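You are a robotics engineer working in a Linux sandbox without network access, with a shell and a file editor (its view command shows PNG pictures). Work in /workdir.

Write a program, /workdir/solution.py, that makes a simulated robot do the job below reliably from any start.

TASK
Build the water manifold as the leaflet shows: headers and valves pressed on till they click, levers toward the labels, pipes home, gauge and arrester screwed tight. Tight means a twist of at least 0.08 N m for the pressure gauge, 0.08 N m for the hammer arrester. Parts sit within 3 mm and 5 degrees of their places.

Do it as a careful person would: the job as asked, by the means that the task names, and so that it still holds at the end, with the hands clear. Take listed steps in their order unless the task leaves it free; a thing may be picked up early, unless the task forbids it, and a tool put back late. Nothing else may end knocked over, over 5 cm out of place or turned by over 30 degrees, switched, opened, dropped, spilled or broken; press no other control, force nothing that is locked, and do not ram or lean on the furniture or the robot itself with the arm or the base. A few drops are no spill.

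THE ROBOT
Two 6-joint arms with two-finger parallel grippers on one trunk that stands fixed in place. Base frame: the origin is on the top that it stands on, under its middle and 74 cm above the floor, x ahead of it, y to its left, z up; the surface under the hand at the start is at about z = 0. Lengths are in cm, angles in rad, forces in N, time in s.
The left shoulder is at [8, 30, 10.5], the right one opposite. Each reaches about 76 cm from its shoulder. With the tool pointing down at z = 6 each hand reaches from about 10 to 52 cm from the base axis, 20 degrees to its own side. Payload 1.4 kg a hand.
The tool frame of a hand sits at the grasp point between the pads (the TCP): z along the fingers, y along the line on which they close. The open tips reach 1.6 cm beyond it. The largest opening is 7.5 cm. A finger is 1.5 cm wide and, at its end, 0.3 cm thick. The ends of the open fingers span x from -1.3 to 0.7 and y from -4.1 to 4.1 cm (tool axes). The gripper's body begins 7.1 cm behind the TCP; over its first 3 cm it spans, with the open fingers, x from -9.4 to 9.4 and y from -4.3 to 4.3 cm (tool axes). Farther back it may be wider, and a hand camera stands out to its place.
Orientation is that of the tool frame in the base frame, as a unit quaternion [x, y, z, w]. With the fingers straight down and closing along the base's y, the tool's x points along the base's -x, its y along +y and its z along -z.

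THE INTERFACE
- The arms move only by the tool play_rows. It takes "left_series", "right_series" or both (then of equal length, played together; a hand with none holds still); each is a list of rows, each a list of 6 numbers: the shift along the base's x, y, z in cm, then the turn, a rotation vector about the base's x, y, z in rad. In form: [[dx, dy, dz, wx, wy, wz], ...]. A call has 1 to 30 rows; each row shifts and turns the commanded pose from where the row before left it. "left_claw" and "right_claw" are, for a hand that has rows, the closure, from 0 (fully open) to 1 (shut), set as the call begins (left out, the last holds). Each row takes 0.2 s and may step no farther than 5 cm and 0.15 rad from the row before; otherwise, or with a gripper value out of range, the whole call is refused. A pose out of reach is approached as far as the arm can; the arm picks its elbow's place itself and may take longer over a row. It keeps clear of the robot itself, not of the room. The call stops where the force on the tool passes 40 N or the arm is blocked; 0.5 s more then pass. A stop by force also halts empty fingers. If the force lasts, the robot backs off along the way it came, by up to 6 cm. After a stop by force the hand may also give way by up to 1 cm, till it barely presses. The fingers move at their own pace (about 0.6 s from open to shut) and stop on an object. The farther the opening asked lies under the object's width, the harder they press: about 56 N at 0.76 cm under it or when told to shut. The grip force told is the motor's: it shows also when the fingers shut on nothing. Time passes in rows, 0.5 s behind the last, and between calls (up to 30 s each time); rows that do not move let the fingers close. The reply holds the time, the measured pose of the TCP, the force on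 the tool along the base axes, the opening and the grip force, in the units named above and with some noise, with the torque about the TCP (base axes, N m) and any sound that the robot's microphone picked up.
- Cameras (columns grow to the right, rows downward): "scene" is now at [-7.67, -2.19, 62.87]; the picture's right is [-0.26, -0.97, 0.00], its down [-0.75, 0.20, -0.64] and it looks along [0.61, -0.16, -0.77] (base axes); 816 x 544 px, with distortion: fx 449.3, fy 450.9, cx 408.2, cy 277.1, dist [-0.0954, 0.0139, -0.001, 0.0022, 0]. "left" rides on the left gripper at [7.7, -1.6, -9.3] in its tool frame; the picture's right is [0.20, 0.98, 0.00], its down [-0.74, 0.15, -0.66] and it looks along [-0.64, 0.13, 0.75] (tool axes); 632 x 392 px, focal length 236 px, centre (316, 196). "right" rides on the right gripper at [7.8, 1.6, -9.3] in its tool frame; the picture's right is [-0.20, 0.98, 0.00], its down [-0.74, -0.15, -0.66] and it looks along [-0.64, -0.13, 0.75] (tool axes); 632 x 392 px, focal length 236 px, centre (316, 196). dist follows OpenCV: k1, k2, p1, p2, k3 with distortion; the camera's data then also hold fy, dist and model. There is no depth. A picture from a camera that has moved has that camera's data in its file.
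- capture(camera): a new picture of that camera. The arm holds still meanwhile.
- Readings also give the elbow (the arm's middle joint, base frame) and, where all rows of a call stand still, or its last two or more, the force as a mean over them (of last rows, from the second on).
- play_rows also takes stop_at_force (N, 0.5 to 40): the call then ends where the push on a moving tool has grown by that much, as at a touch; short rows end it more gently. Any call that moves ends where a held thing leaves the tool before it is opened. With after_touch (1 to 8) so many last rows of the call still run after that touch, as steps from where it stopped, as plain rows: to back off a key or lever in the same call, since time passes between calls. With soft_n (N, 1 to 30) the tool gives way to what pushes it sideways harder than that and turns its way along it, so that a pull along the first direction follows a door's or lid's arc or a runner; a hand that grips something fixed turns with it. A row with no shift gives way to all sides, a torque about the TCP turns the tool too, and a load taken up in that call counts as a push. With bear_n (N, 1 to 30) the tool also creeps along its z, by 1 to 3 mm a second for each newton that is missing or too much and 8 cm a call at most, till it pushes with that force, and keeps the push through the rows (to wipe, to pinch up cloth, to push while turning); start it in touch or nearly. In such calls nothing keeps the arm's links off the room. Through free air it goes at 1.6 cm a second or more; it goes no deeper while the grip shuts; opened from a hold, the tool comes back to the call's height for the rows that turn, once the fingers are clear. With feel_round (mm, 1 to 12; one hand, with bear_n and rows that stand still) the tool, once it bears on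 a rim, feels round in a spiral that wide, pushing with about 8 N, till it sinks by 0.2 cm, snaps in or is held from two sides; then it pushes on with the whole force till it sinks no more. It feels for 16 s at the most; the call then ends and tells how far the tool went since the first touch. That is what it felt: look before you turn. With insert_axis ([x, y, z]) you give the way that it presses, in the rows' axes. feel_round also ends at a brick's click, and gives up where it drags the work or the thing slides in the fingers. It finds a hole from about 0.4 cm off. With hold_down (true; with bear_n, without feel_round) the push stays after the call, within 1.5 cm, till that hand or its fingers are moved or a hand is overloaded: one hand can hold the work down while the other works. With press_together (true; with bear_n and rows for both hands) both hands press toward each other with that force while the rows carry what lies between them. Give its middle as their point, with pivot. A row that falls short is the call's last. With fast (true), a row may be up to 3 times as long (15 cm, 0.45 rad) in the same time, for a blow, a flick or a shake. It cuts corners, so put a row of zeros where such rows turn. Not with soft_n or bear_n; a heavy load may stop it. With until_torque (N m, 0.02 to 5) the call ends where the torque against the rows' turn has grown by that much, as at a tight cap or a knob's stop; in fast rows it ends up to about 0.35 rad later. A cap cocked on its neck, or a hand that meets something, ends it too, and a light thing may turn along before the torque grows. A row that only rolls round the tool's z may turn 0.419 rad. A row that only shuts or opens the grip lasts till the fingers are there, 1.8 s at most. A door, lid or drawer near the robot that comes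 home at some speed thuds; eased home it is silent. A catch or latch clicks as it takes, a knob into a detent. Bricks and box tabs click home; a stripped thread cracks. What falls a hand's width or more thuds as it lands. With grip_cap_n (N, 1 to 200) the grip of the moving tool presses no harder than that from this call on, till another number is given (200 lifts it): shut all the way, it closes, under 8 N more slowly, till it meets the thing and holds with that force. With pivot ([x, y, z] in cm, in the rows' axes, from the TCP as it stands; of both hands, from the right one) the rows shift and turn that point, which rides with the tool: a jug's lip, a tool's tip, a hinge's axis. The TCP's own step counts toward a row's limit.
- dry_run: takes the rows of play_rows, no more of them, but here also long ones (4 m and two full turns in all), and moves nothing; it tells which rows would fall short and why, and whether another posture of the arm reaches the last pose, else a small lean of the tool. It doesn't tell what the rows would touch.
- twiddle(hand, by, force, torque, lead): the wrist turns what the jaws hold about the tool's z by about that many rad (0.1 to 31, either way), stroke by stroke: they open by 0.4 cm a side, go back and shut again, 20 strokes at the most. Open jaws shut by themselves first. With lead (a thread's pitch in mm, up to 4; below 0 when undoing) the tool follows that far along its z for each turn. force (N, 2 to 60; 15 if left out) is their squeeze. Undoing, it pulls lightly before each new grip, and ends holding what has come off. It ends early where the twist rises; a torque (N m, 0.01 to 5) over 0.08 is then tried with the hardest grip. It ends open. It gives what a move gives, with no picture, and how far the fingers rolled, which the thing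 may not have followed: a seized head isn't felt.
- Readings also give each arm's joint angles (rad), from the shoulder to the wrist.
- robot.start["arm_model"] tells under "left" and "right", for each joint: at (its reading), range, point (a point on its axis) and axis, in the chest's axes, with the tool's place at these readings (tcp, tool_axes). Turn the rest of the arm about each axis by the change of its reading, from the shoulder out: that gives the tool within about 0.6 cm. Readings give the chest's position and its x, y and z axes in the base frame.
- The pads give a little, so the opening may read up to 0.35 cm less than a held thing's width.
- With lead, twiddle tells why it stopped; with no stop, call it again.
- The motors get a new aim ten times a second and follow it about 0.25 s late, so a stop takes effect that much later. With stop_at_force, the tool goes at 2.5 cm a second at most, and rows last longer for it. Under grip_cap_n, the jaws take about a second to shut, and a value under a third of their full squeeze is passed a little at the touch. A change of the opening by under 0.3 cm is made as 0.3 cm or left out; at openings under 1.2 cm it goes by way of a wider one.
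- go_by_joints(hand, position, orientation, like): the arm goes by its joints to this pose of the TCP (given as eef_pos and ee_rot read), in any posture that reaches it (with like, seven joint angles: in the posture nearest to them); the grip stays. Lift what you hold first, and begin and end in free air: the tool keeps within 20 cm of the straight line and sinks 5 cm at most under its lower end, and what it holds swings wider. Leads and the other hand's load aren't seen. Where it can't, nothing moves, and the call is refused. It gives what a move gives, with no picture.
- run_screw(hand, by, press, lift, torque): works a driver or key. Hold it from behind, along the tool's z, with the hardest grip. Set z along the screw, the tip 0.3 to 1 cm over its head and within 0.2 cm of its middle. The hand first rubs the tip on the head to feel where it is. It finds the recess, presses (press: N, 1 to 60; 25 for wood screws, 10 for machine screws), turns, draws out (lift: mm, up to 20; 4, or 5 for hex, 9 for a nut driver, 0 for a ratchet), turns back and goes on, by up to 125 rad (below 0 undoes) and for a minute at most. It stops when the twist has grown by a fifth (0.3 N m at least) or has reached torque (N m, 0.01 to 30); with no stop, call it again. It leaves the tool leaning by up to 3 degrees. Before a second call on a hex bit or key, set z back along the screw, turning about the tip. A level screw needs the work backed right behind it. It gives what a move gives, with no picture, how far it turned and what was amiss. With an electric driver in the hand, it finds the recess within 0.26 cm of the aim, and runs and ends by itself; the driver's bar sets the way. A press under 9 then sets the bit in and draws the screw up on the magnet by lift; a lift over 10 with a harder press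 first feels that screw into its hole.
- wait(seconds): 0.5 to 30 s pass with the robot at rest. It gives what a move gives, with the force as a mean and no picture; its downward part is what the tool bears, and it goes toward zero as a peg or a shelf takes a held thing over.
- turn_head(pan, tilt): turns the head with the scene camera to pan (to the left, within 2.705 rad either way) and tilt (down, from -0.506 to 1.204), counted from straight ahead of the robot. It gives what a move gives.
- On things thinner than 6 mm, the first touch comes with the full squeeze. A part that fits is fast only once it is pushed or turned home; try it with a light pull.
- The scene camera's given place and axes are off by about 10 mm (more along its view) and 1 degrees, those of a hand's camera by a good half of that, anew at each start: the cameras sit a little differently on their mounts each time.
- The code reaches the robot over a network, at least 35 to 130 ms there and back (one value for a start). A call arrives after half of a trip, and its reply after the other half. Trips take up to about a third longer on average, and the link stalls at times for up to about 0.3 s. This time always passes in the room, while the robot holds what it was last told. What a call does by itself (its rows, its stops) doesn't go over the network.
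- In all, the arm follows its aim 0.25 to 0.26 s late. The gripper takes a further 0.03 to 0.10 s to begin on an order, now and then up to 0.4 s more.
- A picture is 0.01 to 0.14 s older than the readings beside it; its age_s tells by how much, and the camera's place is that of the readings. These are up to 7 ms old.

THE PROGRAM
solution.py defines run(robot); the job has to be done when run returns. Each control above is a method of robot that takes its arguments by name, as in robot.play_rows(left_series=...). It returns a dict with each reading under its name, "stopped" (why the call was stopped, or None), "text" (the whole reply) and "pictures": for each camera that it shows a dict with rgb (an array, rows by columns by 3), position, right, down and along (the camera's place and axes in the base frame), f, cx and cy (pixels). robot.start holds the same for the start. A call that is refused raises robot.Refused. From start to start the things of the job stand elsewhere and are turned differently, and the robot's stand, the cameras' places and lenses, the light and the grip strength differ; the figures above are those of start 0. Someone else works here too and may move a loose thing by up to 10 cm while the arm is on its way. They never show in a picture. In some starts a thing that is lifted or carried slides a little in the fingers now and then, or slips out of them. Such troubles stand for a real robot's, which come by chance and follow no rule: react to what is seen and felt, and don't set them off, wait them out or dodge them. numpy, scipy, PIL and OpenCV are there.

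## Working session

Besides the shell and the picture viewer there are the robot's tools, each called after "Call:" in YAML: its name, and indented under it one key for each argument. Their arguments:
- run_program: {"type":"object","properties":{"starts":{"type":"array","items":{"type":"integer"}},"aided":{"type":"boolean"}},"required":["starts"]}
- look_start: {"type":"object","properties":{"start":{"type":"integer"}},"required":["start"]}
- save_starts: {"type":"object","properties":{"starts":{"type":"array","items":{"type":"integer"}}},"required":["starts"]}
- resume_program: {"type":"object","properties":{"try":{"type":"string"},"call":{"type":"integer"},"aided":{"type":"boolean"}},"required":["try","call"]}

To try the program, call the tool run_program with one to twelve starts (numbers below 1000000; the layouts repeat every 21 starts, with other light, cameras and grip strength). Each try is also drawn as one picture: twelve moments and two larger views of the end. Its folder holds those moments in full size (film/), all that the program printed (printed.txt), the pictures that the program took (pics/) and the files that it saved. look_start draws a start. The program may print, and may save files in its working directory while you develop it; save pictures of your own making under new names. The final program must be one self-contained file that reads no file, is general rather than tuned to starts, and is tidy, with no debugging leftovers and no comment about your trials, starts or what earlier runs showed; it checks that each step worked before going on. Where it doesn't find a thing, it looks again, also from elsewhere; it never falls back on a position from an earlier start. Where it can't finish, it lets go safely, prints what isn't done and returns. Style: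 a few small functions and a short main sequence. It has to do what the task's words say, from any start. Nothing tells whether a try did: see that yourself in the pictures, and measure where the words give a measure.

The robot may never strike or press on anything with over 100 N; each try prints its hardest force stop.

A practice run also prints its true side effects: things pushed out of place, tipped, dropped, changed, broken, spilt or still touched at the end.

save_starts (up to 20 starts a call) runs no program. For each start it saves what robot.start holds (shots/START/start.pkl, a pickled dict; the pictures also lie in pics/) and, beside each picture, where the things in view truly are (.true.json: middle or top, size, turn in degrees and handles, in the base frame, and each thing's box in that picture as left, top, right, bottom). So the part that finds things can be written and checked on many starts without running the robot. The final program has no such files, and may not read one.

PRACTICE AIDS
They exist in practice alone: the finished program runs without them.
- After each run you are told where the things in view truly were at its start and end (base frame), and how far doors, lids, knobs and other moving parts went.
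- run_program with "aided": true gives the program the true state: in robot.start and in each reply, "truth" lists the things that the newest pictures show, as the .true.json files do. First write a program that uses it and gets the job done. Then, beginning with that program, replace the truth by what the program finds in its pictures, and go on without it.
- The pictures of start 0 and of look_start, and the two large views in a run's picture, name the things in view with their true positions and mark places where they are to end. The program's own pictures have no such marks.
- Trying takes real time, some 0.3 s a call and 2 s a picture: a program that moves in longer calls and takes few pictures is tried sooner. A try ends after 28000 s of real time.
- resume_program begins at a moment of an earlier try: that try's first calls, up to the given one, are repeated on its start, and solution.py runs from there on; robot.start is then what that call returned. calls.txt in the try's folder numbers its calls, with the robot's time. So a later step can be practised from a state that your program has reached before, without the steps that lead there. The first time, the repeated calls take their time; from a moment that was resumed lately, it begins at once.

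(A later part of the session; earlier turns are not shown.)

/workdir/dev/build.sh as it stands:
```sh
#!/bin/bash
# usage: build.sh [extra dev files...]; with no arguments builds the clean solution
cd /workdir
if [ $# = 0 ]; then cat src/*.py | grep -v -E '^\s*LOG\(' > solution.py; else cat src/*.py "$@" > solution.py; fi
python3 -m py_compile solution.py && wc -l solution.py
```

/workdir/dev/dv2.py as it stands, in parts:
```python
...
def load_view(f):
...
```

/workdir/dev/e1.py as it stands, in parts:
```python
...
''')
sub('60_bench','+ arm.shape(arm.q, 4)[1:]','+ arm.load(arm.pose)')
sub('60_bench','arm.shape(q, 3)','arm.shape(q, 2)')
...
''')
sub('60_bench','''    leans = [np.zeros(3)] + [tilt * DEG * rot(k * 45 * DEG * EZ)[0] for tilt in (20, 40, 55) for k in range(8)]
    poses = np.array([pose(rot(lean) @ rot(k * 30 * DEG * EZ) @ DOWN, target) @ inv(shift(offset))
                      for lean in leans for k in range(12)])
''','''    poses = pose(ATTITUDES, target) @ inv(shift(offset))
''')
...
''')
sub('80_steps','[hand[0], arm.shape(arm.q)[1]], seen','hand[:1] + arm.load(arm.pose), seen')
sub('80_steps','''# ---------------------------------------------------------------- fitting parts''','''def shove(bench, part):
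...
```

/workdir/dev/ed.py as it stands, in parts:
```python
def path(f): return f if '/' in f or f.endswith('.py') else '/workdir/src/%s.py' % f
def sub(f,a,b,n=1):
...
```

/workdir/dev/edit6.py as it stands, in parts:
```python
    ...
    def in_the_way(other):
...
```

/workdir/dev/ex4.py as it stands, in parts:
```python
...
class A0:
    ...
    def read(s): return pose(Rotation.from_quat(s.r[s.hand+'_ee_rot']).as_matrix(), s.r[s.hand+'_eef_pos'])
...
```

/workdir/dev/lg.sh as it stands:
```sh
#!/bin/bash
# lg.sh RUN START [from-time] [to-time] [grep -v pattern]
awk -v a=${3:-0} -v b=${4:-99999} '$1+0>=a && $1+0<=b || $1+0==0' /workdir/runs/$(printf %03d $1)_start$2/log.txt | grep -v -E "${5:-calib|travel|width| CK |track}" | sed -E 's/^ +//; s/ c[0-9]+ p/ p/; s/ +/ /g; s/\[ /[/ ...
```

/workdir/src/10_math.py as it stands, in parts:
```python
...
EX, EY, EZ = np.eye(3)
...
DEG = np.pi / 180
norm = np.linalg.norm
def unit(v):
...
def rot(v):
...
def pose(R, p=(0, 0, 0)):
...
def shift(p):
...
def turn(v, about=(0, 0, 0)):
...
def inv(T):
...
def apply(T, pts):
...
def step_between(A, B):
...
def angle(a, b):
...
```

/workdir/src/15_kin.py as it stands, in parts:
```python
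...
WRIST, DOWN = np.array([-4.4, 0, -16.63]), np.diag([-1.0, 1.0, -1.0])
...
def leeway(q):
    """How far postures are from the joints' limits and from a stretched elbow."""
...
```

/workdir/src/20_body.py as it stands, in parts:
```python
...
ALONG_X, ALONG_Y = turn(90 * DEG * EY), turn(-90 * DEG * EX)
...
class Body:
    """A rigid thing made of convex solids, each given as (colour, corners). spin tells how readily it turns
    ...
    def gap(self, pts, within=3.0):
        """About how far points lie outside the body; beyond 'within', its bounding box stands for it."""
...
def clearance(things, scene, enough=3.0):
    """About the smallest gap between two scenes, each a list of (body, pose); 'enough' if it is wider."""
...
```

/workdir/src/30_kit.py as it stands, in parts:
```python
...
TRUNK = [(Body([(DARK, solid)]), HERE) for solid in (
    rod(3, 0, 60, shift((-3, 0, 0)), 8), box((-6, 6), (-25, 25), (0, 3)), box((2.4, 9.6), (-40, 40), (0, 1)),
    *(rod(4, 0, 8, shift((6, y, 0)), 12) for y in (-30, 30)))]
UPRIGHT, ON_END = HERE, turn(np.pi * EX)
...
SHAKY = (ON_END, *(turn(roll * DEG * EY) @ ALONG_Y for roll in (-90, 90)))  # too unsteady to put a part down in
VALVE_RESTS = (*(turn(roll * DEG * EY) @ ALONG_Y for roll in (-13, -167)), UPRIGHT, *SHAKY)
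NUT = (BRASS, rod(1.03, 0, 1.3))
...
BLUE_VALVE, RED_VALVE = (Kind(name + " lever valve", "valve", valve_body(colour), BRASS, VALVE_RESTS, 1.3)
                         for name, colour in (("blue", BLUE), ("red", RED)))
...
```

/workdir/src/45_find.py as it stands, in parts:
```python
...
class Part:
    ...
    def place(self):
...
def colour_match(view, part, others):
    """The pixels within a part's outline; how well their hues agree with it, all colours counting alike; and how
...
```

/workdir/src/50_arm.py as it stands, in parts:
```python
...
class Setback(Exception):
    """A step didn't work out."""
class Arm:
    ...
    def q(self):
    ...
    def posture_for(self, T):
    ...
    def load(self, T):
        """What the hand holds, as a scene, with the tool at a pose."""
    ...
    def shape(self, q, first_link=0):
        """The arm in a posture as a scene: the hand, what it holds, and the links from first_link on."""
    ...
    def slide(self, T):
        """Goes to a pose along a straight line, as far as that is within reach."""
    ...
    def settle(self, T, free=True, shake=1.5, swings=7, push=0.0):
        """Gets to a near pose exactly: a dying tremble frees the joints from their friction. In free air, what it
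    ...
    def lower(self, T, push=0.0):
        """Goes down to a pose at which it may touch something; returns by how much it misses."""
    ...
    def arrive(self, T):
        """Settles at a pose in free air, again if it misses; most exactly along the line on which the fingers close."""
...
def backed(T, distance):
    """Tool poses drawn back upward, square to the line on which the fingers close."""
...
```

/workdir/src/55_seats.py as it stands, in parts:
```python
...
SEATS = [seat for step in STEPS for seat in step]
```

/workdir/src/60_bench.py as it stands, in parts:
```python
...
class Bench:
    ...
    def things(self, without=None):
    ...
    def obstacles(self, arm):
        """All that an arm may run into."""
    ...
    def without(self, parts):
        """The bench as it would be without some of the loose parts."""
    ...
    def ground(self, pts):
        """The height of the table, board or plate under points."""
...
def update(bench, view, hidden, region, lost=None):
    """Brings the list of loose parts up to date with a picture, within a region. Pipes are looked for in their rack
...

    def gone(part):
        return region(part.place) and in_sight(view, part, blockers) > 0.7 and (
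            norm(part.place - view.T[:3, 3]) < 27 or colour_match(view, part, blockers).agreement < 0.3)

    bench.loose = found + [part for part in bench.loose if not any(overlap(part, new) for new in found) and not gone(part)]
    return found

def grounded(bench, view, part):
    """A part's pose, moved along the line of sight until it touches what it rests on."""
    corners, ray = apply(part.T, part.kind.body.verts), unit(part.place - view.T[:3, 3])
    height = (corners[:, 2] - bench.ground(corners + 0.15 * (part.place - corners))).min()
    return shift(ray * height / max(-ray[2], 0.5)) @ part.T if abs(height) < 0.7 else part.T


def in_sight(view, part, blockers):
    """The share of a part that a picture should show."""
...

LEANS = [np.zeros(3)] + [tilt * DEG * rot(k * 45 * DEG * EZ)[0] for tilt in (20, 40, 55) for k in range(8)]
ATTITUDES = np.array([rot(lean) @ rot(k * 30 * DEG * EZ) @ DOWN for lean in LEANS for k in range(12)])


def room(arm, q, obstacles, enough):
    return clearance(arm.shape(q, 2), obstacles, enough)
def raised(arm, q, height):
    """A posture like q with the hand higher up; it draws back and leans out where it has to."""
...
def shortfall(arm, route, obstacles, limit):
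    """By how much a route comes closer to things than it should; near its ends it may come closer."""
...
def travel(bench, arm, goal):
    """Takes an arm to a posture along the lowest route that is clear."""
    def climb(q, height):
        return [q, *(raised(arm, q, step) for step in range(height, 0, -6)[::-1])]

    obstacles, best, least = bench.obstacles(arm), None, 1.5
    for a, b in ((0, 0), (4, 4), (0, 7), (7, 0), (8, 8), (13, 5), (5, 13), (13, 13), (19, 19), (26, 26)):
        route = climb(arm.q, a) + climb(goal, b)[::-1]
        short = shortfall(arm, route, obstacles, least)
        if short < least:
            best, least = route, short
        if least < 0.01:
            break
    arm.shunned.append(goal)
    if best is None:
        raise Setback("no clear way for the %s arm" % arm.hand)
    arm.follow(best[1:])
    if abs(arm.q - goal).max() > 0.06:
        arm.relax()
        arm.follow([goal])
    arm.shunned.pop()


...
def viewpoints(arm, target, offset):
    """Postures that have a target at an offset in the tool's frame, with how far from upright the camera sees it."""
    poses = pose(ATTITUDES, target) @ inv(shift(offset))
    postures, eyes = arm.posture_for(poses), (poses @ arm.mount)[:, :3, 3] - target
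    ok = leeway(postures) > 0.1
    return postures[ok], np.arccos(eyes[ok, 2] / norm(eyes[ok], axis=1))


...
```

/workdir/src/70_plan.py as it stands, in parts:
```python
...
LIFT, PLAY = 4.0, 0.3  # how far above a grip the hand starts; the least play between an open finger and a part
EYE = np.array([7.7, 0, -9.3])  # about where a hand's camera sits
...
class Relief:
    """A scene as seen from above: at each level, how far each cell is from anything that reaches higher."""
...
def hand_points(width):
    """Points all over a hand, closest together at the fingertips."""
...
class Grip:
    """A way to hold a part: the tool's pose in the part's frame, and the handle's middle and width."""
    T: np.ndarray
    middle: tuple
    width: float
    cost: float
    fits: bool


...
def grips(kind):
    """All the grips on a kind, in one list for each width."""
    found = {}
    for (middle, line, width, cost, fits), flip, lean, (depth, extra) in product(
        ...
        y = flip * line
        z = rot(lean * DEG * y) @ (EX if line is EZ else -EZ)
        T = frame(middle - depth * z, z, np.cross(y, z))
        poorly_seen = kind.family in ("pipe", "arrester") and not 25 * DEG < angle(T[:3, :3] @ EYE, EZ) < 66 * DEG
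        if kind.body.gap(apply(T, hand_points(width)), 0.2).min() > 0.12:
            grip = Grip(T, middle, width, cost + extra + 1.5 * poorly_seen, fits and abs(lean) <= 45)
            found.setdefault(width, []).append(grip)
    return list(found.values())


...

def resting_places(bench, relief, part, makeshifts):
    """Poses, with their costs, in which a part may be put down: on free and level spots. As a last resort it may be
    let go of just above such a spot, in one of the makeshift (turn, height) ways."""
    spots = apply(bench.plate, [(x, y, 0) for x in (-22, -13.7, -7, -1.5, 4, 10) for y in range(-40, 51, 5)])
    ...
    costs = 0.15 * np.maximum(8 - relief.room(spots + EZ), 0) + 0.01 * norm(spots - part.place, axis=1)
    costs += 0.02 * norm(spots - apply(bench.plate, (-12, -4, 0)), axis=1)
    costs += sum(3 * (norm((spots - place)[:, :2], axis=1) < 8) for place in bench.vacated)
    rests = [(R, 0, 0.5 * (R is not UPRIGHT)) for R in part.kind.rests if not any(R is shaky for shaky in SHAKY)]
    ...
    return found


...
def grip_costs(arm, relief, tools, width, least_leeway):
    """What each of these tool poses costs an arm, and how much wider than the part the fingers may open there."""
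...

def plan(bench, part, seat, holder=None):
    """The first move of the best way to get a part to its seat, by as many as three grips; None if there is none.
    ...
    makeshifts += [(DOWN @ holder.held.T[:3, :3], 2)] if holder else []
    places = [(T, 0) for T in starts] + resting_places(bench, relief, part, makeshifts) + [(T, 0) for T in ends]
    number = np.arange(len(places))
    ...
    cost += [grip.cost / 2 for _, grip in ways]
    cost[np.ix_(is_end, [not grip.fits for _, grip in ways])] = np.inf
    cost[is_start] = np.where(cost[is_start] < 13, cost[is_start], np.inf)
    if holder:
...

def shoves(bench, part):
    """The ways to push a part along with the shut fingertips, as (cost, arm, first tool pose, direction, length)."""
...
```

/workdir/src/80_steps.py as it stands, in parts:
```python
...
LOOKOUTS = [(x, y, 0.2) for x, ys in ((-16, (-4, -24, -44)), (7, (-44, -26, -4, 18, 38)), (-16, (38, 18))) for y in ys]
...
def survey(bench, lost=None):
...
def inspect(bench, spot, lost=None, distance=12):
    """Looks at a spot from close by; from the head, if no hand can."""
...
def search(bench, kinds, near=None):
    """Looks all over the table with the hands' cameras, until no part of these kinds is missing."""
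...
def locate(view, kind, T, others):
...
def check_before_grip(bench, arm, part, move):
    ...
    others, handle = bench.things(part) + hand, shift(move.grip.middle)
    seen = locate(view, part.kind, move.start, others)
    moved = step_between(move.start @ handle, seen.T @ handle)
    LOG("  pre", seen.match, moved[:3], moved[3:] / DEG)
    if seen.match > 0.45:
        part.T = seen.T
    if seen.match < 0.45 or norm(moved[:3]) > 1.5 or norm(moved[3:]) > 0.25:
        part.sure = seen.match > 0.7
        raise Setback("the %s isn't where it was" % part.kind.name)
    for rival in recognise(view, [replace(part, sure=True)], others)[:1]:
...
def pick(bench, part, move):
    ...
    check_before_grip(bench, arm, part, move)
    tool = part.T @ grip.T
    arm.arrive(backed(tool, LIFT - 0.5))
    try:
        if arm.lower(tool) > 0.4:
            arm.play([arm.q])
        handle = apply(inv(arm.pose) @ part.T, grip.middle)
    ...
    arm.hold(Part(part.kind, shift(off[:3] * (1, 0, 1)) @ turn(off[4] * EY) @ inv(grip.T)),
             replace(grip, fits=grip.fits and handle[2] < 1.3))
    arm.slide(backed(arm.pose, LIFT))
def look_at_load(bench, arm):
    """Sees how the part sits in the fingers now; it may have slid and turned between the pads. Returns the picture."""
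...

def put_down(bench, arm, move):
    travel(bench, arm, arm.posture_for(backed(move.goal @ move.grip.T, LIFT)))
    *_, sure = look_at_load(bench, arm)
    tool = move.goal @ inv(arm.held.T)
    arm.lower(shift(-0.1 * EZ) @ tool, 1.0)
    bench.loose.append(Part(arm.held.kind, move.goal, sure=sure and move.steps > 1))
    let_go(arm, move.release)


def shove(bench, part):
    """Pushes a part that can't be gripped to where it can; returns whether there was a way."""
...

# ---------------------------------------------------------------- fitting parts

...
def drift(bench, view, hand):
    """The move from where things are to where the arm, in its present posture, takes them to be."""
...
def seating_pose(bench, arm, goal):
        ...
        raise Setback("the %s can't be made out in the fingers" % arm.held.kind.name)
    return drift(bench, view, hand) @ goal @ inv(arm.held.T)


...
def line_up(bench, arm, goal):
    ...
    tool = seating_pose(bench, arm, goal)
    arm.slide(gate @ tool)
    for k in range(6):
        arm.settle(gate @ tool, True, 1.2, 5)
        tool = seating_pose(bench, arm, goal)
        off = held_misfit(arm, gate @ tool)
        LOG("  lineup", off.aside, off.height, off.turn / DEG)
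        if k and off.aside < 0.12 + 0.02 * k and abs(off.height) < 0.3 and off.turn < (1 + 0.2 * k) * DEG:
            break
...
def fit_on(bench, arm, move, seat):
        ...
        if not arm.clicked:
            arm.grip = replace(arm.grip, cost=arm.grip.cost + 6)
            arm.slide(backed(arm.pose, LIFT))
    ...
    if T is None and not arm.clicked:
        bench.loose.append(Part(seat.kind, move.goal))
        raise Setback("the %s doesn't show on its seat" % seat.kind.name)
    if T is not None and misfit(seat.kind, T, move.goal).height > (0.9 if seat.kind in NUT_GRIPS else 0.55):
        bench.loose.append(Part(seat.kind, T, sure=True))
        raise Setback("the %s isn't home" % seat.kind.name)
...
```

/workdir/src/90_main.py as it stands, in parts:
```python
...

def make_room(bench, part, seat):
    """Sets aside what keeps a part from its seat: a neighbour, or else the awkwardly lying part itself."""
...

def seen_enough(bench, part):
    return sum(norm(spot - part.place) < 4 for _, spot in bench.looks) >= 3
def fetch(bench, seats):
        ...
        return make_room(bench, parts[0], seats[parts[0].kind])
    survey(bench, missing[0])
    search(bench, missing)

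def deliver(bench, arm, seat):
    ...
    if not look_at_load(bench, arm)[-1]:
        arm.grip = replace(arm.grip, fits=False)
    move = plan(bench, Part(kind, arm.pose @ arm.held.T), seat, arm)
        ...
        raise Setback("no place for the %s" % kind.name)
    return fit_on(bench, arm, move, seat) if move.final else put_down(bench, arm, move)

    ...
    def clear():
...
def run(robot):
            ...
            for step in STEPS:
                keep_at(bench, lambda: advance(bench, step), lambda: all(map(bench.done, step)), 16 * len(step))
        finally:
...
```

```bash
cd /workdir/dev; for a in "24 34 515 545" "26 37 510 540" "26 30 1004 1030"; do echo "== $a"; W=150 ./lg.sh $a "calib| CK |view|NONE|track|update|load|File|\^|keep_at|action|run\(" | head -14; done
```

```text
== 24 34 515 545
519.5 p68 settle right miss [0.12 0.24 0.32|0.3 -0.7 0.5] F [-1.6, -0.4, -1.9] tare 0.80
519.5 p69 held est-true [0. -0.29 -0.02] true [43.0, -12.7, 11.7] yaw -152.00 tilt 1
519.5 p69 lineup 0.36 0.36 0.79
522.7 p69 settle right miss [-0.12 0.09 0.00|0.0 -0.1 0.3] F [0.2, 0.4, -0.6] tare 0.76
522.7 p70 held est-true [0.03 -0.4 -0. ] true [42.7, -12.8, 11.3] yaw -152.00 tilt 1
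522.7 p70 lineup 0.13 -0.01 0.52
529.6 p70 say play_rows heard: pop
531.2 p71 held est-true [0.03 -0.24 -0.01] true [42.8, -13.0, 10.3] yaw -152.00 tilt 0
531.2 p71 down 0 [0.1 -0.02 -0. ] 0.51 0.08 0.60
533.2 p71 say play_rows heard: snap
533.2 p71 width 4.48 -> 4.49 grip 0.10
535.0 p72 seen [0.74, 0.73, 0.73] [0.01 -0.06 0.50|0.1 0.2 -0.2]
535.0 p72 DONE hammer arrester true-seat [-0. 0. 0.5] true [42.8, -13.0, 10.3] yaw -152.00 tilt 0 [5.6, 15.0]
536.8 p72 width 5.20 -> 5.19 grip 0.00
== 26 37 510 540
517.8 p57 width 0 -> 2.38 grip 60.50
520.6 p57 twist 0.08 0.70 2.38
523.5 p57 say play_rows heard: pop
523.5 p57 twist 0.07 1.40 2.38
526.1 p57 twist 0.09 2.10 2.38
528.8 p57 twist 0.06 2.73 2.38
531.4 p57 twist 0.03 3.36 2.38
534.1 p57 twist 0.04 3.99 2.38
535.9 p57 say play_rows heard: snap
535.9 p57 width 5.20 -> 5.18 grip 0.00
== 26 30 1004 1030
1006.2 p95 settle right miss [-0.06 -0.14 0.35|-0.2 0.2 0.3] F [-1.2, -0.1, -3.0] tare -0.45
1006.2 p96 held est-true [-0. -0.17 -0.02] true [32.8, -24.0, 9.3] yaw -3.00 tilt 2
1006.2 p96 lineup 0.16 0.38 0.31
1009.4 p96 settle right miss [-0.05 -0.03 0.11|-0.0 0.0 0.1] F [-0.2, 0.4, -1.2] tare -0.98
1009.4 p97 held est-true [0.1 -0.1 -0.08] true [32.7, -24.0, 9.1] yaw -3.00 tilt 2
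1009.4 p97 lineup 0.10 0.15 0.19
1016.3 p97 say play_rows heard: pop
1017.8 p98 held est-true [0.04 -0.13 -0.02] true [32.8, -24.0, 7.9] yaw -4.00 tilt 1
1017.8 p98 down 0 [0.04 -0.09 -0. ] 0.52 0.06 1.86
1019.9 p98 say play_rows heard: snap
1019.9 p98 width 7.00 -> 7.03 grip 0.10
1021.7 p99 seen [0.88, 0.89, 0.88] [-0.03 -0.07 0.38|1.9 0.5 -0.3]
1021.7 p99 DONE pressure gauge true-seat [0. 0. 0.5] true [32.8, -24.0, 7.9] yaw -4.00 tilt 0 [5.6, 10.2]
1023.4 p99 width 7.50 -> 7.50 grip 0.00
```

```bash
cd /workdir/dev; cat > y8.py <<'E'
import glob,re,collections,sys
import numpy as np
st=collections.defaultdict(lambda:collections.Counter())
for d in sorted(glob.glob('/workdir/runs/02[46]_*')):
    cur=None
    for l in open(d+'/log.txt'):
        m=re.search(r'PLAN (\w+) lever valve \[(.*?)\] (\w+) steps (\d) h\[(.*?)\] w(\S+)/\S+ tilt (\d+).* cost (\S+)',l)
        if m and m[8]!='0.0':
            z=float(m[2].split()[2]); h=[float(x) for x in m[5].split()]
            cur=dict(key=('up' if z>3.6 else 'ly','lever' if h[0]<0 else 'body%.1f'%h[2]),h=h,w=m[6],tilt=m[7],t=l.split()[0],p=m[2],miss=None,cost=m[8]); continue
        if not cur: continue
        if ' pre ' in l: cur['pre']=re.sub(r'\s+',' ',l.split('pre')[1]).strip()
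        if 'settle' in l: cur['miss']=re.search(r'miss \[(.*?)\|',l)[1]
        r=None
        if 'SETBACK' in l: r='way' if "fingers' way" in l else 'missed' if 'missed' in l else 'moved' if "isn't wh" in l else 'other'
        elif ' load ' in l: r='ok' if abs(float(cur['miss'].split()[2]))<0.45 else 'okhigh'
        if r:
            st[cur['key']][r]+=1
            if r in('way','missed','okhigh'): print(d[-11:],cur['t'],r,cur['key'][0],cur['h'],'w',cur['w'],'tilt',cur['tilt'],'@',re.sub(r'\.\d+','',cur['p']),'pre',cur.get('pre','')[:4],cur.get('pre','').split('] [')[-1],'miss',cur['miss'])
            cur=None
for k in sorted(st): print(k,dict(st[k]))
E
python3 y8.py | sed -E 's/ +/ /g'
```

```text
/024_start0 1205.5 way ly [-0.5, -0.1, 4.9] w 4.3 tilt 39 @ 33 -42 2 pre 0.85 2.61 7.64 0.21] miss 0.09 0.31 1.45
/024_start0 1241.6 missed ly [-0.5, -0.2, 3.9] w 4.2 tilt 38 @ 33 -42 2 pre 0.93 -1.75 -4.24 -0.28] miss 0.20 0.15 0.86
/024_start0 1277.0 okhigh ly [-0.5, -0.1, 4.9] w 4.5 tilt 39 @ 34 -42 2 pre 0.88 1.75 3.63 -0.26] miss 0.18 -0.03 0.67
024_start10 1605.0 missed ly [-0.5, -0.2, 3.0] w 4.7 tilt 36 @ 13 -33 1 pre 0.94 0.33 -0.4 0.42] miss -0.04 0.40 0.56
024_start14 1476.4 missed ly [0.0, 0.0, 5.4] w 4.1 tilt 30 @ 24 -4 1 pre 0.92 -1.97 7.44 -0.27] miss -0.02 -0.16 -0.10
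024_start15 1632.3 okhigh ly [0.0, 0.0, 3.4] w 7.4 tilt 23 @ 21 -28. 2 pre 0.90 11.43 3.09 0.35] miss 0.52 -0.17 0.47
024_start15 1962.9 okhigh ly [-0.5, -0.1, 4.9] w 5.4 tilt 36 @ 14 -14 2 pre 0.87 -2.04 -3.25 0.22] miss -0.18 0.08 1.09
024_start17 1846.0 okhigh ly [0.0, 0.0, 5.4] w 4.3 tilt 38 @ 30 -52 1 pre 0.75 -5.95 0.6 0.59] miss 0.35 -0.21 0.52
024_start17 2324.8 okhigh ly [-0.5, -0.1, 4.9] w 5.4 tilt 36 @ 26 -62 1 pre 0.89 8.46 -1.12 -0.14] miss -0.04 0.05 0.68
024_start18 1744.2 okhigh ly [-0.5, -0.1, 4.9] w 4.8 tilt 36 @ 23 -25 2 pre 0.85 0.36 1.47 -2.46] miss -0.38 -0.39 0.48
024_start18 1814.2 okhigh ly [-0.5, -0.1, 4.9] w 5.0 tilt 34 @ 23 -15 2 pre 0.90 -0.47 8.93 1.89] miss -0.24 -0.19 0.84
024_start18 2340.1 okhigh ly [-0.5, -0.1, 4.9] w 5.0 tilt 36 @ 23 -25 1 pre 0.88 0.33 7.87 -1.65] miss -0.20 0.15 0.45
024_start18 2423.2 way ly [-0.5, -0.1, 4.9] w 4.0 tilt 10 @ 23. -25 2 pre 0.92 0.79 -0.44 0.62] miss -0.19 0.04 0.40
024_start19 1107.2 okhigh ly [-0.5, -0.1, 3.9] w 5.4 tilt 37 @ 15 -45 1 pre 0.89 8.29 6.16 1.02] miss 0.14 0.36 0.97
024_start19 2464.5 okhigh ly [0.0, 0.0, 5.4] w 4.3 tilt 35 @ 17. 0 3 pre 0.84 0.21 -0.36 0.26] miss 0.06 0.45 2.43
024_start20 1626.8 okhigh ly [-0.5, -0.1, 4.9] w 5.4 tilt 35 @ 22 -20 2 pre 0.89 -2.37 10.45 1.09] miss -0.15 -0.26 0.45
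024_start28 1176.0 missed ly [-0.5, -0.1, 4.9] w 4.2 tilt 43 @ 54 -58 2 pre 0.82 0.61 -0.51 -0.31] miss 0.21 -0.02 0.33
/024_start3 2158.2 okhigh ly [-0.5, -0.1, 3.9] w 4.3 tilt 36 @ 24 -19 1 pre 0.93 -0.04 7.73 0.41] miss -0.29 0.23 0.52
024_start30 1955.5 okhigh ly [-0.5, -0.1, 4.9] w 4.7 tilt 36 @ 22 -26 1 pre 0.89 0.17 5.49 -0.09] miss -0.34 0.40 0.92
024_start30 2188.4 way ly [-0.5, -0.1, 4.9] w 5.2 tilt 40 @ 22 13 2 pre 0.78 2.25 0.7 -0.81] miss -0.21 -0.02 0.88
024_start34 1243.1 okhigh ly [-0.5, -0.1, 4.9] w 5.4 tilt 36 @ 15 -45 1 pre 0.95 3.57 6.59 0.02] miss 0.11 0.40 0.65
024_start34 2052.5 way ly [-0.5, -0.1, 4.9] w 4.4 tilt 37 @ 19 -56 1 pre 0.76 -1.53 0.82 0.16] miss -0.13 0.13 0.47
026_start10 1459.8 way ly [0.0, 0.0, 5.4] w 4.3 tilt 41 @ 50 -50 2 pre 0.82 -1.27 -10.78 -0.23] miss 0.17 -0.23 1.07
026_start10 1508.6 way ly [0.0, 0.0, 5.4] w 4.3 tilt 41 @ 51. -50 2 pre 0.88 -0.79 -9.35 0.19] miss 0.30 -0.33 1.14
026_start22 1990.0 way ly [-0.5, -0.1, 3.9] w 5.4 tilt 37 @ 14 -54 1 pre 0.88 0.03 -0.84 -0.31] miss 0.94 0.08 2.29
026_start22 2323.2 way ly [-0.5, -0.2, 4.9] w 5.4 tilt 27 @ 14 -20 1 pre 0.76 -4.05 0.76 0.7 ] miss 0.09 0.33 1.80
026_start22 2392.6 way ly [-0.5, -0.2, 3.9] w 5.4 tilt 40 @ 14 -54 1 pre 0.82 -1.12 5.15 0.36] miss 0.83 -0.33 2.36
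026_start22 2440.1 way ly [-0.5, -0.2, 5.9] w 5.0 tilt 29 @ 14 -20 1 pre 0.81 -3.05 1.36 0.74] miss 0.31 0.00 3.55
026_start22 2510.5 way ly [-0.5, -0.2, 3.9] w 5.4 tilt 40 @ 14 -54 1 pre 0.81 0.63 2.46 0.32] miss 0.60 -0.31 2.31
026_start22 2632.6 okhigh ly [-0.5, -0.1, 4.9] w 5.0 tilt 36 @ 22 -25 1 pre 0.71 0.14 7.39 0.36] miss -0.24 0.32 0.59
026_start22 2805.7 way ly [-0.5, -0.1, 3.9] w 5.4 tilt 37 @ 14 -54 1 pre 0.86 5.54 -10.49 0.79] miss -0.07 -0.20 1.63
026_start25 2960.0 okhigh ly [-0.5, -0.1, 4.9] w 4.6 tilt 37 @ 25 -25 2 pre 0.89 -1.19 10.85 0.45] miss -0.30 0.35 0.90
026_start27 1148.1 okhigh ly [-0.5, -0.1, 4.9] w 5.4 tilt 36 @ 14 -44 1 pre 0.96 2.33 4.37 -1.29] miss 0.02 0.07 0.49
026_start29 1142.2 way ly [0.0, 0.0, 1.5] w 3.5 tilt 10 @ 37 -50 2 pre 0.95 3.79 -9.57 0.23] miss -0.31 0.27 0.68
026_start29 1940.5 way ly [-0.5, -0.1, 3.0] w 5.1 tilt 46 @ 23 -45 2 pre 0.89 -4.78 1.74 0.06] miss 0.27 -0.22 3.25
026_start30 1795.0 okhigh ly [-0.5, -0.2, 3.0] w 4.8 tilt 28 @ 52 -53 2 pre 0.66 -0.27 3.34 0.75] miss -0.02 0.10 0.61
026_start30 1992.9 okhigh ly [-0.5, -0.2, 3.9] w 5.4 tilt 37 @ 13 -51 1 pre 0.90 0.08 0.1 0. ] miss -0.25 0.30 0.52
026_start32 3037.9 okhigh ly [-0.5, -0.1, 4.9] w 5.2 tilt 35 @ 23 4 2 pre 0.55 2.5 0.32 -0.04] miss 0.27 0.52 0.94
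026_start33 1876.6 way ly [-0.5, -0.1, 4.9] w 4.2 tilt 16 @ 52 -39 2 pre 0.78 0.3 -6.69 0.29] miss -0.50 0.27 1.75
026_start33 1993.8 way ly [0.0, 0.0, 1.5] w 4.1 tilt 38 @ 60 -36 1 pre 0.88 -0.8 -4.85 0.7 ] miss 0.11 -0.27 0.93
('ly', 'body0.7') {'ok': 3, 'other': 1, 'moved': 1}
('ly', 'body1.5') {'ok': 21, 'moved': 5, 'other': 2, 'way': 2}
('ly', 'body3.4') {'ok': 16, 'moved': 12, 'okhigh': 1}
('ly', 'body5.4') {'moved': 5, 'missed': 1, 'ok': 11, 'okhigh': 2, 'way': 2, 'other': 1}
('ly', 'lever') {'ok': 135, 'way': 12, 'missed': 3, 'okhigh': 17, 'moved': 45, 'other': 67}
('up', 'body5.4') {'ok': 104, 'moved': 16}
('up', 'lever') {'ok': 1, 'moved': 1}
```

```bash
cd /workdir/dev; cat > y9.py <<'E'
from dv2 import *
L=load_view('/workdir/runs/026_start32/view211.pkl'); L2=load_view('/workdir/runs/026_start32/view212.pkl'); b=L2.b; A=L2.arm; goalq=A.q
valve=min(b.loose,key=lambda q:norm(q.place[:2]-(23,-20)))
H=L.arm.held.T; H2=turn(np.radians([-19.9,0.5,20.8]))@H; H2[:3,3]=H[:3,3]+(-.34,0,0)
tool=valve.T@inv(H2); print('planned z',L.arm.pose[:3,2],'new',tool[:3,2],tool[:3,3])
names=['table','board','rack','leaflet']+['peg']*8+['plate']+[p.kind.name for p in b.mounted]+[p.kind.name for p in b.loose]+['other']*6+['trunk']*5
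obst=b.obstacles(A)
def rep(q):
    sh=A.shape(q,2); hb,T=sh[0]; pieces=[(Body([s]),T) for s in hb.solids]+sh[1:]
    return sorted((round(float(clearance([s],[o],4)),1),i,names[j][:14]) for i,s in enumerate(pieces) for j,o in enumerate(obst) if j>1)[:3]
A.width=3.44; print('target',rep(A.posture_for(tool)))
real=shift((-1.41,-.45,.85))@turn(np.radians([1.6,5.6,0]),tool[:3,3])@tool; print('real',rep(A.posture_for(real)))
A.width=4.3; start=A.posture_for(backed(real,4)); print('start',start,rep(start),'goal',goalq)
for a,c in ((0, 0), (4, 4), (0, 7), (7, 0), (8, 8)):
    cl=lambda q,h:[q,*(raised(A,q,s) for s in range(h,0,-6)[::-1])]; route=cl(start,a)+cl(goalq,c)[::-1]
    print(a,c,'%.1f'%shortfall(A,route,obst,9),[round(float(room(A,q,obst,3)),1) for u,v in zip(route,route[1:]) for q in np.linspace(u,v,6)])
E
python3 y9.py; grep -n -A3 -E "^ *(1084|1085)\b" ../runs/026_start32/calls.txt | cut -c1-250 | head
```

```text
planned z [-0.123  0.714 -0.689] new [-0.425  0.527 -0.736] [ 23.653 -20.748   5.315]
target [(-1.5, 8, 'pressure gauge'), (-0.6, 7, 'pressure gauge'), (-0.4, 4, 'cold water hea')]
real [(-0.9, 8, 'pressure gauge'), (-0.7, 3, 'blue lever val'), (-0.5, 4, 'blue lever val')]
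start [-0.097  0.261  2.053  1.513  1.062  0.711] [(-0.6, 5, 'pressure gauge'), (-0.6, 7, 'pressure gauge'), (-0.6, 8, 'pressure gauge')] goal [ 0.524 -0.222  2.111  1.125  1.543  0.091]
0 0 1.2 [-0.6, -0.8, 0.3, 0.5, 0.9, 0.7]
4 4 0.0 [-0.6, -0.7, -0.4, 0.0, 0.6, 1.2, 1.2, 1.7, 1.7, 2.1, 3.0, 3.0, 3.0, 3.0, 2.7, 1.9, 1.1, 0.7]
0 7 0.4 [-0.6, 0.3, 2.2, 3.0, 3.0, 3.0, 3.0, 3.0, 3.0, 3.0, 2.5, 1.3, 1.3, 1.1, 1.0, 0.8, 0.7, 0.7]
7 0 0.9 [-0.6, -0.7, -0.8, -0.8, -0.8, -0.6, -0.6, -0.1, 0.8, 1.5, 2.1, 2.6, 2.6, 2.2, 1.3, 0.9, 0.8, 0.7]
8 8 0.0 [-0.6, -0.8, -0.7, -0.5, -0.4, -0.2, -0.2, 0.7, 1.4, 2.0, 2.5, 3.0, 3.0, 3.0, 3.0, 3.0, 3.0, 3.0, 3.0, 3.0, 3.0, 3.0, 3.0, 2.3, 2.3, 1.9, 1.5, 1.1, 0.8, 0.7]
1084:1084 3136.1 s play_rows
1085:1085 3142.6 s play_rows
1086-1086 3142.7 s capture
1087-1087 3151.1 s play_rows
1088-1088 3152.4 s play_rows
```

```bash
cd /workdir/dev; cat ed.py; cat > edit7.py <<'E'
from ed import *
import re
def cut(f,a,b):
    import glob
    p=glob.glob('/workdir/src/'+f+'*')[0]; s=open(p).read(); i=s.index(a); j=s.index(b,i) if b else len(s); open(p,'w').write(s[:i]+s[j:])
cut('70_plan','def shoves(',None)
cut('80_steps','def shove(','# ---------------------------------------------------------------- fitting')
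sub('60_bench','''LEANS = [np.zeros(3)] + [tilt * DEG * rot(k * 45 * DEG * EZ)[0] for tilt in (20, 40, 55) for k in range(8)]
ATTITUDES = np.array([rot(lean) @ rot(k * 30 * DEG * EZ) @ DOWN for lean in LEANS for k in range(12)])


''','')
sub('60_bench','''    poses = pose(ATTITUDES, target) @ inv(shift(offset))
''','''    leans = [np.zeros(3)] + [tilt * DEG * rot(k * 45 * DEG * EZ)[0] for tilt in (20, 40, 55) for k in range(8)]
    attitudes = np.array([rot(lean) @ rot(k * 30 * DEG * EZ) @ DOWN for lean in leans for k in range(12)])
    poses = pose(attitudes, target) @ inv(shift(offset))
''')
# travel fallback
sub('60_bench','''    """Takes an arm to a posture along the lowest route that is clear."""''','''    """Takes an arm to a posture along the lowest route that is clear; it may be narrower where none was before."""''')
sub('60_bench','''    obstacles, best, least = bench.obstacles(arm), None, 1.5
''','''    refusals = sum(norm(q - goal) < 0.2 for q in arm.shunned)
    obstacles, best, least = bench.obstacles(arm), None, min(1.5 + 0.3 * refusals, 2.7)
''')
# memory
sub('60_bench','''    def gone(part):
        return region(part.place) and in_sight(view, part, blockers) > 0.7 and (
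            norm(part.place - view.T[:3, 3]) < 27 or colour_match(view, part, blockers).agreement < 0.3)

''','''    def clearer(new):
        return next((old for old in bench.loose if old.kind.family == new.kind.family and not new.sure
                     and norm(old.place - new.place) < 1.5 and old.match > new.match + 0.1), new)

    def gone(part):
        return region(part.place) and in_sight(view, part, blockers + [(p.kind.body, p.T) for p in found]) > 0.7 and (
            norm(part.place - view.T[:3, 3]) < 27 or colour_match(view, part, blockers).agreement < 0.3)

    found = list(dict.fromkeys(map(clearer, found)))
''')
# doubt
sub('70_plan','''    """A way to hold a part: the tool's pose in the part's frame, and the handle's middle and width."""''','''    """A way to hold a part: the tool's pose in the part's frame, and the handle's middle and width. doubt is what
    it costs to fit the part by this grip."""''')
sub('70_plan','    fits: bool\n','    doubt: float\n')
sub('70_plan','''        poorly_seen = kind.family in ("pipe", "arrester") and not 25 * DEG < angle(T[:3, :3] @ EYE, EZ) < 66 * DEG
        if kind.body.gap(apply(T, hand_points(width)), 0.2).min() > 0.12:
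            grip = Grip(T, middle, width, cost + extra + 1.5 * poorly_seen, fits and abs(lean) <= 45)
''','''        sight = angle(T[:3, :3] @ EYE, EZ) / DEG
        poorly_seen = 8 * (sight < 25) + 1.5 * (sight > 66) if kind.family in ("pipe", "arrester") else 0
        if kind.body.gap(apply(T, hand_points(width)), 0.2).min() > 0.12:
            grip = Grip(T, middle, width, cost + extra, poorly_seen if fits and abs(lean) <= 45 else np.inf)
''')
sub('70_plan','''    cost[np.ix_(is_end, [not grip.fits for _, grip in ways])] = np.inf
''','''    cost[is_end] += [grip.doubt for _, grip in ways]
''')
sub('80_steps','replace(grip, fits=grip.fits and handle[2] < 1.3))','replace(grip, doubt=grip.doubt if handle[2] < 1.3 else np.inf))')
sub('80_steps','arm.grip = replace(arm.grip, cost=arm.grip.cost + 6)','arm.grip = replace(arm.grip, doubt=arm.grip.doubt + 6)')
sub('90_main','arm.grip = replace(arm.grip, fits=False)','arm.grip = replace(arm.grip, doubt=np.inf)')
# set-aside zone
sub('70_plan','''def resting_places(bench, relief, part, makeshifts):
    """Poses, with their costs, in which a part may be put down: on free and level spots. As a last resort it may be
    let go of just above such a spot, in one of the makeshift (turn, height) ways."""''','''def resting_places(bench, relief, part, makeshifts, aside):
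    """Poses, with their costs, in which a part may be put down: on free and level spots, at hand or else aside. As a
    last resort it may be let go of just above such a spot, in one of the makeshift (turn, height) ways."""''')
sub('70_plan','''    costs += 0.02 * norm(spots - apply(bench.plate, (-12, -4, 0)), axis=1)
''','''    weight, middle = (0.06, (-7, 27, 0)) if aside else (0.02, (-12, -4, 0))
    costs += weight * norm(spots - apply(bench.plate, middle), axis=1)
''')
sub('70_plan','resting_places(bench, relief, part, makeshifts) +','resting_places(bench, relief, part, makeshifts, not seat) +')
sub('70_plan','''def plan(bench, part, seat, holder=None):''','''def check_pose(bench, arm, tool, planned, width, part=None):
    """Makes sure that a tool pose, corrected from a planned one, is still within reach and clear of things."""
    change = step_between(planned, tool)
    if norm(change[:3]) > 0.7 or norm(change[3:]) > 0.06 or leeway(arm.posture_for(backed(tool, LIFT))) < -0.05:
        relief = Relief(bench.things(part)[1:] + TRUNK)
        if np.isinf(grip_costs(arm, relief, shift(0.2 * EZ) @ tool[None], width, -0.01)[0][0]):
            raise Setback("there is no room for the %s hand" % arm.hand)


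def plan(bench, part, seat, holder=None):''')
sub('80_steps','''    if seen.match > 0.45:
        part.T = seen.T
    if seen.match < 0.45 or norm(moved[:3]) > 1.5 or norm(moved[3:]) > 0.25:
        part.sure = seen.match > 0.7
        raise''','''    part.match, part.sure = seen.match, seen.match > 0.7
    if seen.match > 0.45:
        part.T = seen.T
    if seen.match < 0.45 or norm(moved[:3]) > 1.5 or norm(moved[3:]) > 0.25:
        raise''')
sub('80_steps','''    tool = part.T @ grip.T
    arm.arrive(backed(tool, LIFT - 0.5))
''','''    tool = part.T @ grip.T
    check_pose(bench, arm, tool, move.start @ grip.T, grip.width, part)
    part.match, part.sure = 0.4, False
    arm.arrive(backed(tool, LIFT - 0.5))
''')
sub('80_steps','''def put_down(bench, arm, move):
    travel(bench, arm, arm.posture_for(backed(move.goal @ move.grip.T, LIFT)))
    *_, sure = look_at_load(bench, arm)
    tool = move.goal @ inv(arm.held.T)
    arm.lower(shift(-0.1 * EZ) @ tool, 1.0)
    bench.loose.append(Part(arm.held.kind, move.goal, sure=sure and move.steps > 1))
''','''def placing_pose(bench, arm, goal):
    """The tool's pose that brings the held part to a goal, as it sits in the fingers now."""
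    tool = goal @ inv(arm.held.T)
    check_pose(bench, arm, tool, goal @ arm.grip.T, arm.grip.width)
    return tool


def put_down(bench, arm, move):
    travel(bench, arm, arm.posture_for(backed(move.goal @ move.grip.T, LIFT)))
    *_, sure = look_at_load(bench, arm)
    miss = arm.lower(shift(-0.1 * EZ) @ placing_pose(bench, arm, move.goal), 1.0)
    bench.loose.append(Part(arm.held.kind, move.goal, 0.4, sure and miss < 1 and move.steps > 1))
''')
sub('80_steps','''    return drift(bench, view, hand) @ goal @ inv(arm.held.T)
''','''    return drift(bench, view, hand) @ placing_pose(bench, arm, goal)
''')
sub('80_steps','bench.loose.append(Part(seat.kind, move.goal))','bench.loose.append(Part(seat.kind, move.goal, 0.4))')
sub('80_steps','bench.loose.append(Part(seat.kind, T, sure=True))','bench.loose.append(Part(seat.kind, T, 0.4, True))')
sub('90_main','''    return fit_on(bench, arm, move, seat) if''','''    arm.grip = move.grip
    return fit_on(bench, arm, move, seat) if''')
cut('90_main','def make_room(','def seen_enough')
sub('90_main','def seen_enough','''def in_the_way(bench, part, seat, near):
    """The fewest of the near parts without which a part can get to a seat, or be put down; None if it never can."""
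    if not plan(bench.without(near), part, seat):
        return None
    for other in near[::-1]:
        fewer = [p for p in near if p is not other]
        if plan(bench.without(fewer), part, seat):
            near = fewer
    return near


def make_room(bench, part, seat):
    """Sets aside what keeps a part from its seat: a neighbour, or else the awkwardly lying part itself."""
    def distance(other):
        return other.kind.body.gap(apply(inv(other.T), [part.place, apply(bench.plate, seat.place)]), 0).min()

    near = sorted((other for other in bench.loose if other is not part and distance(other) < 24), key=distance)[:10]
    for goal in (seat, None):
        for other in in_the_way(bench, part, goal, near) or [part] * (goal is None):
            if not (other.sure or seen_enough(bench, other)):
                return inspect(bench, other.place)
            move = plan(bench, other, None)
            if move:
                bench.vacated.append(other.place)
                return pick(bench, other, move)
    part.sure, bench.looks = False, bench.looks[-2:]
    for arm in bench.arms:
        arm.shunned.clear()
    raise Setback("the %s can't be gripped" % part.kind.name)


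def seen_enough''')
sub('90_main','''    survey(bench, missing[0])
''','''    if len(bench.looks) > 3 * len(LOOKOUTS):
        raise Setback("the %s can't be found" % missing[0].name)
    survey(bench, missing[0])
''')
sub('90_main','16 * len(step))','50 + 14 * len(step))')
E
python3 edit7.py; tail -3 ../src/70_plan.py | cat -A | cut -c1-60; ./build.sh dev/hooks.py
```

```text
def path(f): return f if '/' in f or f.endswith('.py') else '/workdir/src/%s.py' % f
def sub(f,a,b,n=1):
    f=path(f); s=open(f).read(); assert a in s,(f,a); open(f,'w').write(s.replace(a,b) if n==0 else s.replace(a,b,n))
def between(f,a,b,new):
    f=path(f); s=open(f).read(); i=s.index(a); j=s.index(b,i) if b else len(s); open(f,'w').write(s[:i]+new+s[j:])
    return moves$
$
$
2047 solution.py
```

```bash
cd /workdir/dev; cat > y10.py <<'E'
from dv2 import *
import re
rows=[]
for d in sorted(glob.glob('/workdir/runs/02[46]_*')):
    cur=None
    for l in open(d+'/log.txt'):
        m=re.search(r'PLAN (\w+) lever valve \[(.*?)\] (\w+) steps (\d) h\[(.*?)\] w(\S+)/\S+ tilt (\d+).* cost (\S+)',l)
        if m and m[8]!='0.0': cur=(np.array(m[2].split(),float),m[5],int(m[7])); continue
        if 'PLAN' in l and 'NONE' not in l: cur=None
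        if cur and ' pre ' in l:
            p=int(l.split()[2][1:]); D=pickle.load(open(d+'/view%03d.pkl'%p,'rb'))
            n,T=min(((n,T) for n,T in D['loose'] if 'valve' in n),key=lambda x:norm(apply(x[1],BLUE_VALVE.body.mid)-cur[0]))
            r=np.radians(np.array(re.findall(r'\[(.*?)\]',l)[1].split(),float)); T2=pose(rot(r))@T; m=float(l.split()[4])
            if abs(T[2,2])<0.08 and m>0.6:
                pl=apply(inv(D['plate']),cur[0]); edge=min(abs(abs(pl[0])-17.5),abs(abs(pl[1])-44))<3.5
                rows.append((np.degrees(np.arcsin(T[2,0])),np.degrees(np.arcsin(T2[2,0])),edge,m))
            cur=None
R=np.array(rows); F=R[R[:,2]==0]
print(len(F)); 
for k in (0,1): print(np.percentile(F[:,k],[2,10,25,50,75,90,98]).round(0))
print(np.histogram2d(F[:,0],F[:,1],bins=[[-90,-15,-5,5,10,16,22,90]]*2)[0].astype(int))
E
python3 y10.py
```

```text
145
[-17.  -7.  12.  13.  16.  19.  63.]
[-10.  -0.  12.  14.  17.  20.  66.]
[[ 1  0  1  0  1  1  0]
 [ 0  1  0  1 11  1  0]
 [ 0  0  0  0  2  1  0]
 [ 0  0  0  0  2  1  0]
 [ 1  8  5  4 38 31  2]
 [ 0  0  1  0 15  6  2]
 [ 0  0  0  1  1  0  6]]
```

```bash
cd /workdir/dev; cat > edit8.py <<'E'
from ed import *
sub('30_kit','''VALVE_RESTS = (*(turn(roll * DEG * EY) @ ALONG_Y for roll in (-13, -167)), UPRIGHT, *SHAKY)''','''DROOP = 13 * DEG  # how far the lever of a lying valve hangs down
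VALVE_RESTS = (*(turn(roll * EY) @ ALONG_Y for roll in (-DROOP, DROOP - np.pi)), UPRIGHT, *SHAKY)''')
sub('60_bench','''def grounded(bench, view, part):
    """A part's pose, moved along the line of sight until it touches what it rests on."""
    corners, ray = apply(part.T, part.kind.body.verts), unit(part.place - view.T[:3, 3])
    height = (corners[:, 2] - bench.ground(corners + 0.15 * (part.place - corners))).min()
    return shift(ray * height / max(-ray[2], 0.5)) @ part.T if abs(height) < 0.7 else part.T
''','''def drooped(kind, T):
    """A part's pose; for a lying valve with its lever on the ground, which a picture from above hardly tells."""
    if kind.family == "valve" and abs(T[2, 2]) < 0.25 and abs(T[2, 0]) < 0.37:
        return T @ turn(np.sign(T[2, 1]) * (DROOP - np.arcsin(T[2, 0])) * EZ)
    return T


def grounded(bench, view, part):
    """A part's pose, moved along the line of sight until it touches what it rests on."""
    T = drooped(part.kind, part.T)
    corners, ray = apply(T, part.kind.body.verts), unit(part.place - view.T[:3, 3])
    height = (corners[:, 2] - bench.ground(corners + 0.15 * (part.place - corners))).min()
    return shift(ray * height / max(-ray[2], 0.5)) @ T if abs(height) < 0.7 else T
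''')
sub('80_steps','''    seen = locate(view, part.kind, move.start, others)
''','''    seen = locate(view, part.kind, move.start, others)
    seen.T = drooped(part.kind, seen.T)
''')
sub('80_steps','''def placing_pose(bench, arm, goal):
    """The tool's pose that brings the held part to a goal, as it sits in the fingers now."""
    tool = goal @ inv(arm.held.T)
    check_pose(bench, arm, tool, goal @ arm.grip.T, arm.grip.width)
    return tool
''','''def check_load(bench, arm, goal):
    """Makes sure that the held part can still be brought to a goal, as it sits in the fingers now."""
    check_pose(bench, arm, goal @ inv(arm.held.T), goal @ arm.grip.T, arm.grip.width)
''')
sub('80_steps','''    miss = arm.lower(shift(-0.1 * EZ) @ placing_pose(bench, arm, move.goal), 1.0)
''','''    check_load(bench, arm, move.goal)
    miss = arm.lower(shift(-0.1 * EZ) @ move.goal @ inv(arm.held.T), 1.0)
''')
sub('80_steps','''    return drift(bench, view, hand) @ placing_pose(bench, arm, goal)
''','''    return drift(bench, view, hand) @ goal @ inv(arm.held.T)
''')
sub('80_steps','''    arm.slide(gate @ tool)
    for k in range(6):
        arm.settle(gate @ tool, True, 1.2, 5)
''','''    for k in range(6):
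        check_load(bench, arm, goal)
        if k == 0:
            arm.slide(gate @ tool)
        arm.settle(gate @ tool, True, 1.2, 5)
''')
sub('70_plan','norm(change[3:]) > 0.06','norm(change[3:]) > 0.08')
E
python3 edit8.py; python3 - <<'E'
s=open('/workdir/src/70_plan.py').read().rstrip('\n')+'\n\n\n'; open('/workdir/src/70_plan.py','w').write(s)
E
cat > y11.py <<'E'
from dv2 import *
import dv2
dv2.LOG=lambda *a:None
r,s,p,x,y=sys.argv[1:6]
L=load_view(f'/workdir/runs/{int(r):03d}_start{s}/view{int(p):03d}.pkl'); b=L.b
for a in b.arms: a.shunned=[]; a.held=None
update(b,L.v,L.hid,lambda pt: norm(pt[:2]-(float(x),float(y)))<8)
part=min(b.loose,key=lambda q:norm(q.place[:2]-(float(x),float(y))))
seat=[s for s in SEATS if s.kind is part.kind][1]
for o in b.loose: o.sure=True
def d(m): return m and '%s steps %d h%s w%.1f tilt %.0f cost %.1f'%(m.arm.hand,m.steps,np.round(m.grip.middle,1),m.width,angle((m.start@m.grip.T)[:3,2],-EZ)/DEG,m.cost)
def pick(bench,other,move):
    print('  move',other.kind.name,other.place.round(0),d(move),'->',move.goal[:3,3].round(0),'up%.0f'%move.goal[2,2]); other.T=move.goal
dv2.pick=pick
print(part.kind.name,part.place)
for it in range(8):
    m=plan(b,part,seat)
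    if m: print('  take',d(m)); break
    t=time.time()
    try: make_room(b,part,seat)
    except Setback as e: print(e); break
    print('   cpu %.0f'%(time.time()-t))
E
(python3 y11.py 26 27 75 52 -36 > /tmp/a1; python3 y11.py 26 32 104 54 -44 >> /tmp/a1) & (python3 y11.py 26 33 103 52 -39 > /tmp/a2;  python3 y11.py 26 10 133 51 -51 >> /tmp/a2); wait; cat /tmp/a1 /tmp/a2
```

```text
red lever valve [ 52.184 -35.8     2.024]
  take right steps 3 h[0.  0.  0.7] w3.0 tilt 7 cost 3.8
red lever valve [ 53.886 -44.411   1.653]
  move red lever valve [ 54. -44.   2.] right steps 1 h[0.  0.  1.5] w2.9 tilt 19 cost 5.3 -> [23. 13.  3.] up-0
   cpu 89
  take left steps 2 h[0.  0.  5.4] w4.3 tilt 31 cost 2.6
red lever valve [ 51.967 -39.347   1.953]
  move red plastic pipe [ 48. -43.   5.] right steps 1 h[0.  0.  5.6] w3.6 tilt 19 cost 0.6 -> [23.  9.  1.] up1
   cpu 63
  move red plastic pipe [ 49. -49.   5.] right steps 1 h[0.  0.  5.6] w2.2 tilt 24 cost 2.3 -> [29. 14.  1.] up1
   cpu 60
  take right steps 3 h[0.  0.  1.5] w2.9 tilt 27 cost 5.3
red lever valve [ 51.587 -51.081   2.344]
  move blue plastic pipe [ 39. -47.   5.] right steps 1 h[0.  0.  5.6] w3.6 tilt 9 cost 0.5 -> [22. 10.  1.] up1
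   cpu 46
  take right steps 3 h[0.  0.  3.4] w7.5 tilt 16 cost 5.2
```

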